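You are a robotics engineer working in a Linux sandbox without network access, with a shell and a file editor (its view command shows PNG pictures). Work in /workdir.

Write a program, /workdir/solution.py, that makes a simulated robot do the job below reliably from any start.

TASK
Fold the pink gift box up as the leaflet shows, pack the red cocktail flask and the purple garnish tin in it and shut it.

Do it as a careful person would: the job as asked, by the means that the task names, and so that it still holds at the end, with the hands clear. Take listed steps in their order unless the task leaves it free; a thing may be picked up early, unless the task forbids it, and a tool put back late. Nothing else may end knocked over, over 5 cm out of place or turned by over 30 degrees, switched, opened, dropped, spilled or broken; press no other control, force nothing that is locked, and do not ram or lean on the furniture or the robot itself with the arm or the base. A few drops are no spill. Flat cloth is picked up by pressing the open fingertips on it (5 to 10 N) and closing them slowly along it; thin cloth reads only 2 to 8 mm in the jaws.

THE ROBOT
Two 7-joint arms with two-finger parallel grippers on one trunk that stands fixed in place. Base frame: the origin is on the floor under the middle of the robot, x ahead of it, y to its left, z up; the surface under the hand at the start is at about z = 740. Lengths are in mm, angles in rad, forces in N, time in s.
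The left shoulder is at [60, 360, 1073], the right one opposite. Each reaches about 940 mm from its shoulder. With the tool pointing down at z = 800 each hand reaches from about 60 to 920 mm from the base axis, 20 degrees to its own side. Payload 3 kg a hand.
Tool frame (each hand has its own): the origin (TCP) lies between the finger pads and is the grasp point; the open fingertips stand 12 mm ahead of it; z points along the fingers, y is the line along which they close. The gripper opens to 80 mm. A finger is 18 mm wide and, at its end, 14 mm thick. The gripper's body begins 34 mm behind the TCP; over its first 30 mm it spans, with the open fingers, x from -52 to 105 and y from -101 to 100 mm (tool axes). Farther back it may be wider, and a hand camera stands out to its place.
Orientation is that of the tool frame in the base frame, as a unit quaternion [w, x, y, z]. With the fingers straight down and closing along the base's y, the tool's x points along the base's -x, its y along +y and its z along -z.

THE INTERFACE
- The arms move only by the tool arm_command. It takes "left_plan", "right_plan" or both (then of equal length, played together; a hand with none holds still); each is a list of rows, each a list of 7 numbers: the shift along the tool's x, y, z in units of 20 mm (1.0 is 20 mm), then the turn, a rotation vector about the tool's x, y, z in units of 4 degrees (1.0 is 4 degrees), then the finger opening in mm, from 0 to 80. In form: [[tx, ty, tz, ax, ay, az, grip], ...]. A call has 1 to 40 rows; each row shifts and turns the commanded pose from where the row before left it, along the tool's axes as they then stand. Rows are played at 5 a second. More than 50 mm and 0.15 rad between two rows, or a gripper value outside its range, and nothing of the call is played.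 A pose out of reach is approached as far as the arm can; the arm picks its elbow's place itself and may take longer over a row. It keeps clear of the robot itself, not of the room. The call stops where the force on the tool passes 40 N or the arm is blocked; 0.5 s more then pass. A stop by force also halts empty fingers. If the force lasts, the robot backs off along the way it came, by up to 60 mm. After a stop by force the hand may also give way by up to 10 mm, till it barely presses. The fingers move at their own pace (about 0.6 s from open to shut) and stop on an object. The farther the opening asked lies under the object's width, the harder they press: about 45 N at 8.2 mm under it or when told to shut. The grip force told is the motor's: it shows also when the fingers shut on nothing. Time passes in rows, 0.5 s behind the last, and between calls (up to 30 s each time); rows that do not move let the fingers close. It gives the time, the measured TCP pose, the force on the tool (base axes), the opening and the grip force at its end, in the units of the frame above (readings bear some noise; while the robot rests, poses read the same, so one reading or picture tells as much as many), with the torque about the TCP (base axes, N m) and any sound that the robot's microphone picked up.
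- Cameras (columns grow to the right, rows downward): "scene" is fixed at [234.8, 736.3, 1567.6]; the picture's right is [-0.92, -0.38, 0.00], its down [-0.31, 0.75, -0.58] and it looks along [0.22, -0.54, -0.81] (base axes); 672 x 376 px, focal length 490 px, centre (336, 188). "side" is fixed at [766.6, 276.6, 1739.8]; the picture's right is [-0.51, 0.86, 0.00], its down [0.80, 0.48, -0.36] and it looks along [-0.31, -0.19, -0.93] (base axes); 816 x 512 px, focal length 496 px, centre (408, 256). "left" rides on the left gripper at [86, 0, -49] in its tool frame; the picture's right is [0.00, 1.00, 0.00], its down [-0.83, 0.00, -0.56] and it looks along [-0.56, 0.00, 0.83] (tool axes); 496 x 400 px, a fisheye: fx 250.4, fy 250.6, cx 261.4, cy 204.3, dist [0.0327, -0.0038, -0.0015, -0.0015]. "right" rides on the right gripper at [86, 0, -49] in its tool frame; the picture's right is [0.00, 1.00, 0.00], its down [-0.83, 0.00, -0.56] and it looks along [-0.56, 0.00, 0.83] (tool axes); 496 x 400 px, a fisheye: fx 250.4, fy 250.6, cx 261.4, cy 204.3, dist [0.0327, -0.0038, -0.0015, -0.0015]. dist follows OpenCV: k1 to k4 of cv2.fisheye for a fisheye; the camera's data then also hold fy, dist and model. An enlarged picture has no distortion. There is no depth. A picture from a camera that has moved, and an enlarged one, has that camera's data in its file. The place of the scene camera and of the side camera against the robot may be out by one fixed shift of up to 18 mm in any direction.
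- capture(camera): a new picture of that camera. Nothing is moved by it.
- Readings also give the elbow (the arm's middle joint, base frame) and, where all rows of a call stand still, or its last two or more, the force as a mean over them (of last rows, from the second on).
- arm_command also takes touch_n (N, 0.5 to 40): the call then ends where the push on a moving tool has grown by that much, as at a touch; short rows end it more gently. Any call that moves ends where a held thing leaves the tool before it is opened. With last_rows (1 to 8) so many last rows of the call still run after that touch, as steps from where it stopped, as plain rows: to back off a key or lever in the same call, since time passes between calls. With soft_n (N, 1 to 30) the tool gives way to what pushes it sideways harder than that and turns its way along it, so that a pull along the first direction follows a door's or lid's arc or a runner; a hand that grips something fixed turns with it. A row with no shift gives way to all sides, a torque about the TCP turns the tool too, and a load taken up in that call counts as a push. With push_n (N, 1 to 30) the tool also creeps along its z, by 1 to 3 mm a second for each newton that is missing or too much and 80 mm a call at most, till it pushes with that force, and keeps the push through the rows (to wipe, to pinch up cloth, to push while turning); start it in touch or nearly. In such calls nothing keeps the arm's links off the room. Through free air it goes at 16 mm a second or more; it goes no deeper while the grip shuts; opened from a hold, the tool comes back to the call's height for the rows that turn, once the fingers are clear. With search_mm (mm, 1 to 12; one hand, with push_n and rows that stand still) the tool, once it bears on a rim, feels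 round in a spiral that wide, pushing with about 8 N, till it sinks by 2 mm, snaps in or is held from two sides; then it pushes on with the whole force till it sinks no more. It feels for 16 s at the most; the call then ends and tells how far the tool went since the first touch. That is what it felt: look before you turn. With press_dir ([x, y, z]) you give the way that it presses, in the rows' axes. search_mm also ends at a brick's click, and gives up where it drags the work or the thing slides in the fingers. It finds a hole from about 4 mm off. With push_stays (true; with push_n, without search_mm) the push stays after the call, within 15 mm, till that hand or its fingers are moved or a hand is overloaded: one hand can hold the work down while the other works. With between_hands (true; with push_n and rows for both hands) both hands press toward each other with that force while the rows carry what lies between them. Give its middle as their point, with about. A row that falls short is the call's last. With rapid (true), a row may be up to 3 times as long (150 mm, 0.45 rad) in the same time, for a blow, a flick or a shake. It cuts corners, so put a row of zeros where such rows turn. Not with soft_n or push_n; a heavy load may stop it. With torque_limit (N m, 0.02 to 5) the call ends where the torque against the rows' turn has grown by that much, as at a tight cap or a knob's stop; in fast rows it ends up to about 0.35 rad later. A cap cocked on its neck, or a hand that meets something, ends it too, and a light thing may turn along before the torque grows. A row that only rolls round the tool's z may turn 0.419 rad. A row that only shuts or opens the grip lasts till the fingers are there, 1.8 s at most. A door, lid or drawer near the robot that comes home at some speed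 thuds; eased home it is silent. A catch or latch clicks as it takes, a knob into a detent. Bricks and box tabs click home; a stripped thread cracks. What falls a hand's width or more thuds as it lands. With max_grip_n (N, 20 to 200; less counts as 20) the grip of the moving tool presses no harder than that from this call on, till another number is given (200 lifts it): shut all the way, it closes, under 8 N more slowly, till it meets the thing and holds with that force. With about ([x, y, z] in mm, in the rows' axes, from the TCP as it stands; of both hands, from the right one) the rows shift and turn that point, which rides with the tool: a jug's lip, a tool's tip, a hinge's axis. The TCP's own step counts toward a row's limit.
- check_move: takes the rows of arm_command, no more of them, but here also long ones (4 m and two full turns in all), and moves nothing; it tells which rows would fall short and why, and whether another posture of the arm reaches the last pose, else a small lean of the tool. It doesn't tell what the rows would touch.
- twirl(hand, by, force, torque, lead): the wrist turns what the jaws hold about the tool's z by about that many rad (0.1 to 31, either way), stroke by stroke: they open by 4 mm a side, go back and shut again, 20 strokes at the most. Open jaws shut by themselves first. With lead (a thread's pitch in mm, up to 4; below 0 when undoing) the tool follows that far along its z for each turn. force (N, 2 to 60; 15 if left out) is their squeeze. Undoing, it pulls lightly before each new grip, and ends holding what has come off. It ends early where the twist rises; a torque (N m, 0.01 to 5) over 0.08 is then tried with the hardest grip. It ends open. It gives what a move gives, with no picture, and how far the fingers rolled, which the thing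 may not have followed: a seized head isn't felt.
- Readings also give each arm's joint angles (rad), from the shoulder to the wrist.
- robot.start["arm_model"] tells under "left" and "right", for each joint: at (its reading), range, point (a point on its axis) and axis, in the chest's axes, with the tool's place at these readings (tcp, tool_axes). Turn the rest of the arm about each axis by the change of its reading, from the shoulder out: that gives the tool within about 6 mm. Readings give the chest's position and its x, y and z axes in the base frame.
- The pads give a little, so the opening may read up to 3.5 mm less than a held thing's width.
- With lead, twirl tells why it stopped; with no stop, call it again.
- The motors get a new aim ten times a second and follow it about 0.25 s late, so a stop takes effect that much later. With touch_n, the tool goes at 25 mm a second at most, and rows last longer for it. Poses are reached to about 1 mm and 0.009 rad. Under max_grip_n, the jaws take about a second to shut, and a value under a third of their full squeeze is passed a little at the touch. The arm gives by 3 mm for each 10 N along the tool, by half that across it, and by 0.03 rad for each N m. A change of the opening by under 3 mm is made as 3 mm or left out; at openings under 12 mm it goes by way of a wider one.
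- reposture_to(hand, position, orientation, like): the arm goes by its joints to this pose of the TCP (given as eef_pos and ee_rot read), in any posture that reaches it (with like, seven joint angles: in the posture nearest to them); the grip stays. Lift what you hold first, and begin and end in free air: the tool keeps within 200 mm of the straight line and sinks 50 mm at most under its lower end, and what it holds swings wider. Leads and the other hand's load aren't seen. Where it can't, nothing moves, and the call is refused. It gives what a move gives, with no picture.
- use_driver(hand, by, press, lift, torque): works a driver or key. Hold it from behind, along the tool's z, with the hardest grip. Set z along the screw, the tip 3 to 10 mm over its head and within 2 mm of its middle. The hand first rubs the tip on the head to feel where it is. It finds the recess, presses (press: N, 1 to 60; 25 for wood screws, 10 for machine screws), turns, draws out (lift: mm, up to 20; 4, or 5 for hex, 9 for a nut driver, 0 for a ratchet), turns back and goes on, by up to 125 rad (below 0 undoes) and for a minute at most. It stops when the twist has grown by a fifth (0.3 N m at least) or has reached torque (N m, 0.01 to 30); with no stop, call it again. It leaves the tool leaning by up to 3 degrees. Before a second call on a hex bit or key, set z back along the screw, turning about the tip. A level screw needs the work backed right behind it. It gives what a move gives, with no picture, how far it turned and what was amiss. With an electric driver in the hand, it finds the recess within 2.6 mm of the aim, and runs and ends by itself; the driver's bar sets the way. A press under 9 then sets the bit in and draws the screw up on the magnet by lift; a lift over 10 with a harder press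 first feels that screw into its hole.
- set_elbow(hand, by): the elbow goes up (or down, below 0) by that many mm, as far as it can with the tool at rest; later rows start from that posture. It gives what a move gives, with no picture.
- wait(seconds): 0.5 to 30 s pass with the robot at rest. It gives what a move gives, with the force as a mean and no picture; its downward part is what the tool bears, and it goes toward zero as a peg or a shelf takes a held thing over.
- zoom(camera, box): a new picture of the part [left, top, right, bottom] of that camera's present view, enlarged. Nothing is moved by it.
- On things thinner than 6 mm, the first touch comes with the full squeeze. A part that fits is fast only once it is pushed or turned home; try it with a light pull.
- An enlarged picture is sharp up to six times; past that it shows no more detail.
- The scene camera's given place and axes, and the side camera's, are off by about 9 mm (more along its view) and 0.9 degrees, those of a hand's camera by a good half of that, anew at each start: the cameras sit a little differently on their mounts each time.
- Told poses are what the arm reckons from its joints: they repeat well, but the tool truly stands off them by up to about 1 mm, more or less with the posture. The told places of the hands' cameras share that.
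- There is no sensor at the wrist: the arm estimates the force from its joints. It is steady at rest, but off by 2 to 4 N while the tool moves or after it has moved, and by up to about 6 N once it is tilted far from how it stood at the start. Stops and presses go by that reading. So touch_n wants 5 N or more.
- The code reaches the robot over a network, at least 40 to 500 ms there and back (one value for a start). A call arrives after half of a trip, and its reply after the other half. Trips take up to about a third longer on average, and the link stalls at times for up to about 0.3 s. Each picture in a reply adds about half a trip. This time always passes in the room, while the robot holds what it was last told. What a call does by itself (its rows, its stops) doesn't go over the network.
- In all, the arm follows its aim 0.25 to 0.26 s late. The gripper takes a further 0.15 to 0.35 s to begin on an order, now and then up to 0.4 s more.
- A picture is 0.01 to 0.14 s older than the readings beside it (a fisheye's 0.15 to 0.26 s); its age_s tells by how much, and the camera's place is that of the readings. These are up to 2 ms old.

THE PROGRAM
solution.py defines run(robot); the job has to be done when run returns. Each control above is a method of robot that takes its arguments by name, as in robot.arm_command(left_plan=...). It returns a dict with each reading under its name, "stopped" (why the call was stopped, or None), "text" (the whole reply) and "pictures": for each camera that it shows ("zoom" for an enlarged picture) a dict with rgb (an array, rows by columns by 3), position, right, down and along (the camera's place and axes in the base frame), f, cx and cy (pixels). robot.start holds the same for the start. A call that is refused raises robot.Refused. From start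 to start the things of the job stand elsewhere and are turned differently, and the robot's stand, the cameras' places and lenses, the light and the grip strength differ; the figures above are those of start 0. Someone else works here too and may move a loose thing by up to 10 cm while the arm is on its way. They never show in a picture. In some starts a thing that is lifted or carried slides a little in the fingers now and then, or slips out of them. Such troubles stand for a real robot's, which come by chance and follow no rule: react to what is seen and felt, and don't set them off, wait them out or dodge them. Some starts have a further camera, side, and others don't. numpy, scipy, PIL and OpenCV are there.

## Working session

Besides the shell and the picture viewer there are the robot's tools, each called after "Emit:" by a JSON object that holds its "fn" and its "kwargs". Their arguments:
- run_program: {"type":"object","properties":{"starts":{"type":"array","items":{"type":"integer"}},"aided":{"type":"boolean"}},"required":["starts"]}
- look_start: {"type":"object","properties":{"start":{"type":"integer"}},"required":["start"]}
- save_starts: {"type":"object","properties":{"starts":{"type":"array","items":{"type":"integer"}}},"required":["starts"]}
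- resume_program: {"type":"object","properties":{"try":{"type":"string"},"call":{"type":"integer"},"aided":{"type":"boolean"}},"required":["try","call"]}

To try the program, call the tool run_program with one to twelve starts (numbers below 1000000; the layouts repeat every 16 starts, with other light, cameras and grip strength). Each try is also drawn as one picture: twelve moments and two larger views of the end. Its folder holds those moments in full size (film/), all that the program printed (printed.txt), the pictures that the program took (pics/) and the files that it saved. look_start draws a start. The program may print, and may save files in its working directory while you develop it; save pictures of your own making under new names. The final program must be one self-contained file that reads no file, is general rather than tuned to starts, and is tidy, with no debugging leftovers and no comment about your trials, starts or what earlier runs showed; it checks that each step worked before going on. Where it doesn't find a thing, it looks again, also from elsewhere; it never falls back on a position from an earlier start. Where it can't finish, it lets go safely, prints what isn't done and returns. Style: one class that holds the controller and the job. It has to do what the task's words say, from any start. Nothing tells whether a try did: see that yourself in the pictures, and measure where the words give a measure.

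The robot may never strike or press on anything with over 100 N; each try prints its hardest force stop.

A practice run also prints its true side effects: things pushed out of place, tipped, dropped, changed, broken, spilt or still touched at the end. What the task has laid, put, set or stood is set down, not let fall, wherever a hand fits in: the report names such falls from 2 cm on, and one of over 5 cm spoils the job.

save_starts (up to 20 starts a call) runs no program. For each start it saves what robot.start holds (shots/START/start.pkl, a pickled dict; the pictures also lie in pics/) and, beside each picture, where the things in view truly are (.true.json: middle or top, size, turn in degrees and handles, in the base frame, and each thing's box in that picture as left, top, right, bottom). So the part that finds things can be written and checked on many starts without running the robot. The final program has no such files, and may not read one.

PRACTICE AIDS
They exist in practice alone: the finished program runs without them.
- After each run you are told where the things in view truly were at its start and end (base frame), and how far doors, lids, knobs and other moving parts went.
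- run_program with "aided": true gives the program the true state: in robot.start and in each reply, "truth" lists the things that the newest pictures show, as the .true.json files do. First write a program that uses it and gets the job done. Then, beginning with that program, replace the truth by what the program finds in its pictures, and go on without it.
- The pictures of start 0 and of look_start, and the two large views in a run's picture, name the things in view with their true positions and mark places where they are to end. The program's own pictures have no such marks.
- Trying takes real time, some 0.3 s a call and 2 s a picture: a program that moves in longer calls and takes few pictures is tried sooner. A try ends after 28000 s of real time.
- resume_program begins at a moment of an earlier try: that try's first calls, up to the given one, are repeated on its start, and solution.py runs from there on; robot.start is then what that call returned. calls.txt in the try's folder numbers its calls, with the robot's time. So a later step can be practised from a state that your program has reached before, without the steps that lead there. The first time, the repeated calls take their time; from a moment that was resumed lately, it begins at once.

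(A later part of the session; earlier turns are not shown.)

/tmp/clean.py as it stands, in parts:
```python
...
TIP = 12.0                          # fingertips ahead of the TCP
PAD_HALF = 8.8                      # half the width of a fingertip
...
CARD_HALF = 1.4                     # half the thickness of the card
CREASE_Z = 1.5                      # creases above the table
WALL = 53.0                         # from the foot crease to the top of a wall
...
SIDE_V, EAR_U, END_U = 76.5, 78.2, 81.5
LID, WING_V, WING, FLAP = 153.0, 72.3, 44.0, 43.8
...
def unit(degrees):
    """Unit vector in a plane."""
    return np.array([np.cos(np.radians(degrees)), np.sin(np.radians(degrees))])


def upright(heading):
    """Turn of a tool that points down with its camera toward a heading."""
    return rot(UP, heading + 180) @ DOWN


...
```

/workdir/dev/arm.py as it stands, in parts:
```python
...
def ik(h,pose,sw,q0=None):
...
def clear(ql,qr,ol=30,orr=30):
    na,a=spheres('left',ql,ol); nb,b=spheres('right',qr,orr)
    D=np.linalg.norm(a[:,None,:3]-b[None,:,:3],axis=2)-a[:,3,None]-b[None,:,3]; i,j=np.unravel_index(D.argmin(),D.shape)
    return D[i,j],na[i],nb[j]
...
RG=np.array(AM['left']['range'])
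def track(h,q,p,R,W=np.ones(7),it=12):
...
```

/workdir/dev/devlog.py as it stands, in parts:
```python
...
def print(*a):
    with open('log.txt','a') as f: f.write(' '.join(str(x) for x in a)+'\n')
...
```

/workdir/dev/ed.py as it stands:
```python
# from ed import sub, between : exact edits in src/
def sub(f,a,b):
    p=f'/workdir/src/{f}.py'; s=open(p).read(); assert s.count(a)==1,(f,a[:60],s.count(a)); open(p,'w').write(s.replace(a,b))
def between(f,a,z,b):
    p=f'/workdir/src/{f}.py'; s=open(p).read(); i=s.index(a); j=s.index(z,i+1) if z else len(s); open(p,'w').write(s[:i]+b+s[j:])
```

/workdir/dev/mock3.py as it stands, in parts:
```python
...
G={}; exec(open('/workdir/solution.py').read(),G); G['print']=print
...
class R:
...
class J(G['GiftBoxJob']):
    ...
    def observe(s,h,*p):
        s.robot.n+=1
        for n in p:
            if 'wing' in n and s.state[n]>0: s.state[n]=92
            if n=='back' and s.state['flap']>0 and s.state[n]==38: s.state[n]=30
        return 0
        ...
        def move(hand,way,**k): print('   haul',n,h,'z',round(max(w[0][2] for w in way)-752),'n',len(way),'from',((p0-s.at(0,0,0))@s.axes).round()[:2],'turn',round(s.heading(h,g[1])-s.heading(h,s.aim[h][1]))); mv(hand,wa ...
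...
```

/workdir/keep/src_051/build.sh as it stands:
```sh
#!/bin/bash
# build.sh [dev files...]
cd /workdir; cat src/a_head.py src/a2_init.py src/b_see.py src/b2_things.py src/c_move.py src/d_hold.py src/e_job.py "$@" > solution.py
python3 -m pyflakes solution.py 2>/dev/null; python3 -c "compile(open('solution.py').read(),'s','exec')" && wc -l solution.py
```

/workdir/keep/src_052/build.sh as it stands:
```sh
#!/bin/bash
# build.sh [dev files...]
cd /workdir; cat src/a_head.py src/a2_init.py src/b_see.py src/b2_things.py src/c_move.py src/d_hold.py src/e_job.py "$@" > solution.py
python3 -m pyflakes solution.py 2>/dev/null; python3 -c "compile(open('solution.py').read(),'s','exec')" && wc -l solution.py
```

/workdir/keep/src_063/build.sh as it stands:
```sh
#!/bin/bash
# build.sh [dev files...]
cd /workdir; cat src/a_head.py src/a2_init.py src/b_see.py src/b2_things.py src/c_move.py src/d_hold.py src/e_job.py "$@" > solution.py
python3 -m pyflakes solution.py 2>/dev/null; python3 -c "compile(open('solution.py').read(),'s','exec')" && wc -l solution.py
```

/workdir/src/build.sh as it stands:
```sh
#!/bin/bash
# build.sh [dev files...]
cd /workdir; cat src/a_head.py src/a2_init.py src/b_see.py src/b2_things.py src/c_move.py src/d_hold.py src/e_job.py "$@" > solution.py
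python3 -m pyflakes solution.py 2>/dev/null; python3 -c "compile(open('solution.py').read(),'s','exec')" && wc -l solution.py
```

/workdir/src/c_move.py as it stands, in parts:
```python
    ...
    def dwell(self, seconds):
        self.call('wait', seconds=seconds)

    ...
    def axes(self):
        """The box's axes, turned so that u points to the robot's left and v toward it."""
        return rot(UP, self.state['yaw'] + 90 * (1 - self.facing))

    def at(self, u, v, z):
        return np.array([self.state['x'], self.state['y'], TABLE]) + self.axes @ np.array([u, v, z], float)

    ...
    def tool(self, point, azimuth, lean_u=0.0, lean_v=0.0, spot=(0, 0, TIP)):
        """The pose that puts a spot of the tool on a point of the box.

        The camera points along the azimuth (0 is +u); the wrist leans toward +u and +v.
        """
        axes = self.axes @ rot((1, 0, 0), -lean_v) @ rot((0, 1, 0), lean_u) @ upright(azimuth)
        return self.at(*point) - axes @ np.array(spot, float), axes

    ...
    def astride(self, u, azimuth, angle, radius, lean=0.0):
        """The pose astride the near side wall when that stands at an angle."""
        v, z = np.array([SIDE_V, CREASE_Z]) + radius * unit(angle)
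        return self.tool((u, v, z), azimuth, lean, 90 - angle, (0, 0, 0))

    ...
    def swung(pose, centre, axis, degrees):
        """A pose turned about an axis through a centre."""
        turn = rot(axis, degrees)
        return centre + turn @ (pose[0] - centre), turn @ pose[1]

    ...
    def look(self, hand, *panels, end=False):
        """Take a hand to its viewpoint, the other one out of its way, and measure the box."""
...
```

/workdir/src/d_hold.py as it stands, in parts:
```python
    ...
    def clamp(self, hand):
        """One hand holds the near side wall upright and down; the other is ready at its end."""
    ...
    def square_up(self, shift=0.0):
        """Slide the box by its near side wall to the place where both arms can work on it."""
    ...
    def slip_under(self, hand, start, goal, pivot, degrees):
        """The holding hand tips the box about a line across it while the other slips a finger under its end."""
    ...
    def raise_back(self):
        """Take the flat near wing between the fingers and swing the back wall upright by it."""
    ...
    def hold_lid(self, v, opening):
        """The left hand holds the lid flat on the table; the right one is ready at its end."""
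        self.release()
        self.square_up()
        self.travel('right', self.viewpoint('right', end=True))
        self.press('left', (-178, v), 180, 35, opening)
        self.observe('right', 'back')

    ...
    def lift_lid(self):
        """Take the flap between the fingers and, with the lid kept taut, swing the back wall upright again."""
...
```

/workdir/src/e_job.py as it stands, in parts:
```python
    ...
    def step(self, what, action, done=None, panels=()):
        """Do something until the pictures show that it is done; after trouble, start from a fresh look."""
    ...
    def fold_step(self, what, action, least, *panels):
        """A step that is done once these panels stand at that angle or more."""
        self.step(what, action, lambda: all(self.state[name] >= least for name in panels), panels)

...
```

```bash
cd /workdir && cat > /tmp/k1.py <<'E'
import sys; sys.path.insert(0,'/workdir/dev'); sys.argv=['x']
from mock3 import *
UP=G['UP'];TIP=12;END_U=81.5
for st,(x,y) in (('0',(451,150)),('5',(551,180)),('4',(601,161))):
    r=R(st); j=J(r); j.state.update(x=x,y=y,yaw=90)
    ql=track('left',[0,.3,.3,2,0,.8,0],*j.astride(48,0,90,38,30),it=200)[0]
    lp=j.astride(48,0,90,38,30); ql,e=ik('left',lp,3,r.q['left'])
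    for v,az,yaw in ((100,90,-25),(100,90,-12),(105,90,0),(-105,270,0),(-100,270,20),(-100,90,25),(-44,90,0)):
        def holding(angle):
            flat=j.tool((-END_U-165,v,1.5),az,-90); flat=j.swung(flat,flat[0]+flat[1][:,2]*TIP,UP,yaw)
            return j.swung(flat,j.at(-END_U,0,1.5),j.axes[:,1],angle)
        q,e=ik('right',holding(92),0,r.q['right']); print(st,v,az,yaw,'top',q,round(e),end=' '); w=(999,); lim=(9,); E=0
        for a in np.linspace(92,31,14):
            q,e=track('right',q,*holding(a),it=30); w=min(w,clear(ql,q)); g=np.minimum(q-RG[:,0],RG[:,1]-q); lim=min(lim,(round(g.min(),2),g.argmin()+1)); E=max(E,e)
        print('low',q,round(E),round(w[0]),w[1:],*lim)
print(RG.T)
E
python3 /tmp/k1.py
```

```text
0 100 90 -25 top [ 1.04  0.12  0.    2.4  -0.79  0.56  1.7 ] 0 low [-1.19  1.51  1.04  2.97  0.05 -0.58 -0.58] 71 6 ('l6', 'hand') 0.0 6
0 100 90 -12 top [ 1.01  0.13  0.    2.36 -0.36  0.59  1.3 ] 0 low [ 0.66  0.15 -0.1   2.8   2.27  0.92 -1.51] 0 0 ('l6', 'hand') 0.24 4
0 105 90 0 top [ 0.99  0.16  0.    2.3  -0.03  0.72  1.01] 0 low [ 0.69  0.18 -0.19  2.75  1.94  0.97 -1.32] 0 -3 ('motor', 'hand') 0.29 4
0 -105 270 0 top [ 0.72  0.51  0.    1.74 -0.03  0.91 -2.4 ] 0 low [-0.81  1.06  1.13  2.28  0.51  0.25 -3.65] 0 71 ('motor', 'hand') 0.0 7
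0 -100 270 20 top [ 0.67  0.68  0.    1.44  0.19  1.33 -2.54] 0 low [-0.53  0.86  0.84  2.03  0.6   0.84 -3.64] 0 96 ('motor', 'hand') 0.0 7
0 -100 90 25 top [0.65 0.74 0.   1.34 0.23 1.44 0.58] 0 low [ 0.05  0.68  0.2   1.91  0.98  1.22 -0.7 ] 0 84 ('motor', 'cam') 0.99 2
0 -44 90 0 top [ 0.79  0.39  0.    1.94 -0.03  0.83  0.81] 0 low [ 0.    0.43  0.34  2.35  1.59  0.83 -1.12] 0 18 ('motor', 'hand') 0.68 4
5 100 90 -25 top [ 0.92  0.31  0.    2.14 -0.73  0.56  1.51] 0 low [-0.85  1.33  1.08  2.67 -0.12 -0.58 -0.12] 41 6 ('motor', 'hand') 0.0 6
5 100 90 -12 top [ 0.9   0.33  0.    2.08 -0.31  0.65  1.14] 0 low [-0.87  1.32  1.17  2.66  0.14 -0.43 -0.3 ] 0 -5 ('motor', 'hand') 0.13 6
5 105 90 0 top [ 0.88  0.37  0.    1.98 -0.03  0.82  0.9 ] 0 low [ 0.15  0.36  0.3   2.45  1.76  0.82 -1.2 ] 0 -11 ('motor', 'hand') 0.59 4
5 -105 270 0 top [ 0.67  0.84  0.    1.18 -0.03  1.14 -2.46] 0 low [-0.49  1.02  0.92  1.88  0.65  0.47 -3.65] 0 94 ('motor', 'hand') 0.0 7
5 -100 270 20 top [ 0.56  1.23  0.19  0.47  0.    1.69 -2.48] 6 low [-0.22  0.97  0.6   1.57  0.65  1.05 -3.56] 13 111 ('motor', 'hand') 0.08 7
5 -100 90 25 top [0.53 1.24 0.25 0.47 0.   1.7  0.66] 13 low [ 0.22  1.71 -0.55  0.1   1.57  1.88 -0.11] 66 95 ('motor', 'cam') 0.0 4
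5 -44 90 0 top [ 0.72  0.66  0.    1.49 -0.03  1.01  0.74] 0 low [-0.29  0.73  0.69  2.04  1.21  0.6  -0.87] 0 37 ('motor', 'hand') 0.99 4
4 100 90 -25 top [ 0.83  0.35  0.    2.09 -0.71  0.53  1.41] 0 low [-0.88  1.4   1.15  2.6   0.07 -0.58 -0.32] 16 1 ('motor', 'hand') 0.0 6
4 100 90 -12 top [ 0.82  0.37  0.    2.01 -0.29  0.66  1.04] 0 low [-0.92  1.31  1.22  2.54  0.36 -0.28 -0.49] 0 -11 ('motor', 'hand') 0.28 6
4 105 90 0 top [ 0.8   0.42  0.    1.9  -0.03  0.85  0.82] 0 low [-0.02  0.44  0.39  2.34  1.6   0.8  -1.12] 0 -18 ('motor', 'hand') 0.69 4
4 -105 270 0 top [ 0.61  1.    0.    0.9  -0.03  1.26 -2.52] 0 low [-0.37  1.01  0.78  1.68  0.7   0.63 -3.65] 0 108 ('motor', 'hand') 0.0 7
4 -100 270 20 top [ 0.51  1.24  0.17  0.47  0.    1.58 -2.54] 19 low [-0.24  1.12  0.64  1.32  0.49  1.16 -3.46] 37 110 ('motor', 'hand') 0.19 7
4 -100 90 25 top [0.49 1.24 0.23 0.47 0.   1.59 0.61] 26 low [ 0.18  1.69 -0.46  0.1   1.47  1.84 -0.12] 53 101 ('motor', 'cam') 0.0 4
4 -44 90 0 top [ 0.66  0.76  0.    1.33 -0.03  1.07  0.67] 0 low [-0.31  0.81  0.67  1.9   1.04  0.65 -0.74] 0 51 ('motor', 'hand') 0.91 2
[[-2.86 -1.73 -2.86  0.1  -2.86 -0.58 -3.65]
 [ 2.86  1.73  2.86  3.04  2.86  3.12  2.08]]
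```

```bash
cd /workdir
python3 - <<'E'
import sys; sys.path.insert(0,'dev')
from ed import sub, between
between('d_hold','''    def raise_back(self):''','''    def hold_lid(''','''    def raise_back(self):
        """Get the fingertips under the lid and, as it rises, slide them down to push the back wall upright."""
        def behind(slope, radius, lean):
            u, z = [-END_U, CREASE_Z] + radius * unit(180 - slope) + CARD_HALF * unit(270 - slope)
            return self.tool((u, -20, z), 180, -lean, spot=(-PAD_HALF, 0, TIP))
        self.square_up()
        self.clamp('left')
        end = WALL + LID + FLAP * (self.state['flap'] < 20) - 22
        arc = [(slope, end, 4 + 0.57 * end * unit(slope)[1]) for slope in (14, 22, 30, 36)
               if slope > min(self.state['back'] - 9, 29) and end * unit(slope)[1] > 50]
        arc += [(45, 180, 80), (55, 135, 70), (65, 100, 60), (77, 72, 48), (91, 52, 35)]
        way = [behind(*pose) for pose in arc]
        self.slip_under('right', (way[0][0] - self.axes[:, 0] * 55, way[0][1]), way[0], 115, 11)
        for pose in way[1:]:
            self.move('right', [pose], step=8, turn=0.1, rest=1)
        self.dwell(14)
        self.move('right', way[:-6:-1] + [behind(33, 280, 75)], step=15)
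        self.state['back'] = 44.0
        self.look('right', 'back')

''')
between('d_hold','''    def lift_lid(self):''','''    # ------------------------------------------------------------ shutting''','')
sub('e_job',"""        self.step('lift the lid', self.lift_lid, lambda: self.state['back'] > 36, ('back', 'lid', 'flap'))
""","""        self.fold_step('raise the back wall again', self.raise_back, 35, 'back')
""")
E
sed -i "s/s.state\[n\]==38: s.state\[n\]=30/s.state[n]==44 and not hasattr(s,'sag'): s.state[n]=s.sag=26/" dev/mock3.py
src/build.sh; python3 dev/mock3.py -v 0 4 2>&1 | grep -v "haul\|put" | grep -v "near_side\|far_side\|set_sides\|fold_ear\|_front\|calibration\|overviews"
```

```text
1684 solution.py
The box is folded, packed and shut.
START 0 {'flask': 65, 'tin': -94} calls 500 time 898 [451.  150.3] reposture [1, 0, 3, 1, 1, 1, 4, 0, 1, 0, 4, 2, 0, 4, 0, 0, 0, 1, 3, 1, 6, 4, 1, 1, 8, 8, 1, 2, 3, 6, 1, 4, 0, 1, 3, 8, 4, 2]
  make_room/park/travel                         133 motor-l6       sw[-6, -4] short 0 lim 0.14 r7
  make_room/park/travel/straighten              244 motor-l6       sw[1, 2] short 0 lim 0.23 l4
  raise_back/look/travel                        113 motor-hand     sw[1, -30] short 0 lim 0.11 l4
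  crease_wing/fold                               14 hand-hand      sw[28, 8] short 0 lim 0.12 l4
  crease_flap/fold                               32 cam-hand       sw[17, 2] short 0 lim 0.22 l4
  raise_back/clamp/pinch_side                   111 motor-hand     sw[1, -9] short 0 lim 0.12 l4
  pack/pick/travel                               14 motor-hand     sw[-6, -4] short 0 lim 0.0 r7
  shut_lid/lower_lid/bring_lid_over              27 motor-hand     sw[2, -15] short 0 lim 0.0 r7
  stand_clear/let_go                            198 motor-hand     sw[0, 11] short 0 lim 0.34 l4
The box is folded, packed and shut.
START 4 {'flask': 115, 'tin': 154} calls 461 time 857 [601.   160.99] reposture [2, 2, 1, 1, 0, 1, 1, 1, 1, 0, 1, 1, 3, 1, 2, 0, 0, 1, 2, 1, 8, 2, 1, 6, 0, 5, 0, 2, 0]
  make_room                                     999                swNone short 0 lim 0.49 l4
  raise_back/look/travel                        103 motor-hand     sw[9, 5] short 0 lim 0.39 l4
  crease_wing/fold                               13 hand-hand      sw[13, 3] short 0 lim 0.57 l4
  crease_flap/fold                               32 cam-hand       sw[11, 4] short 0 lim 0.7 r4
  raise_back/clamp/pinch_side                   102 motor-hand     sw[11, 2] short 0 lim 0.58 l4
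  pack/pick/travel                               36 motor-hand     sw[4, -11] short 0 lim 0.24 r7
  shut_lid/tuck_flap                             46 hand-hand      sw[8, -6] short 0 lim 0.1 r7
  stand_clear/let_go                            199 motor-hand     sw[4, -1] short 0 lim 0.49 l4
```

```bash
cd /workdir && ls
```

```text
dev
keep
pics
runs
shots
solution.py
src
start0
```

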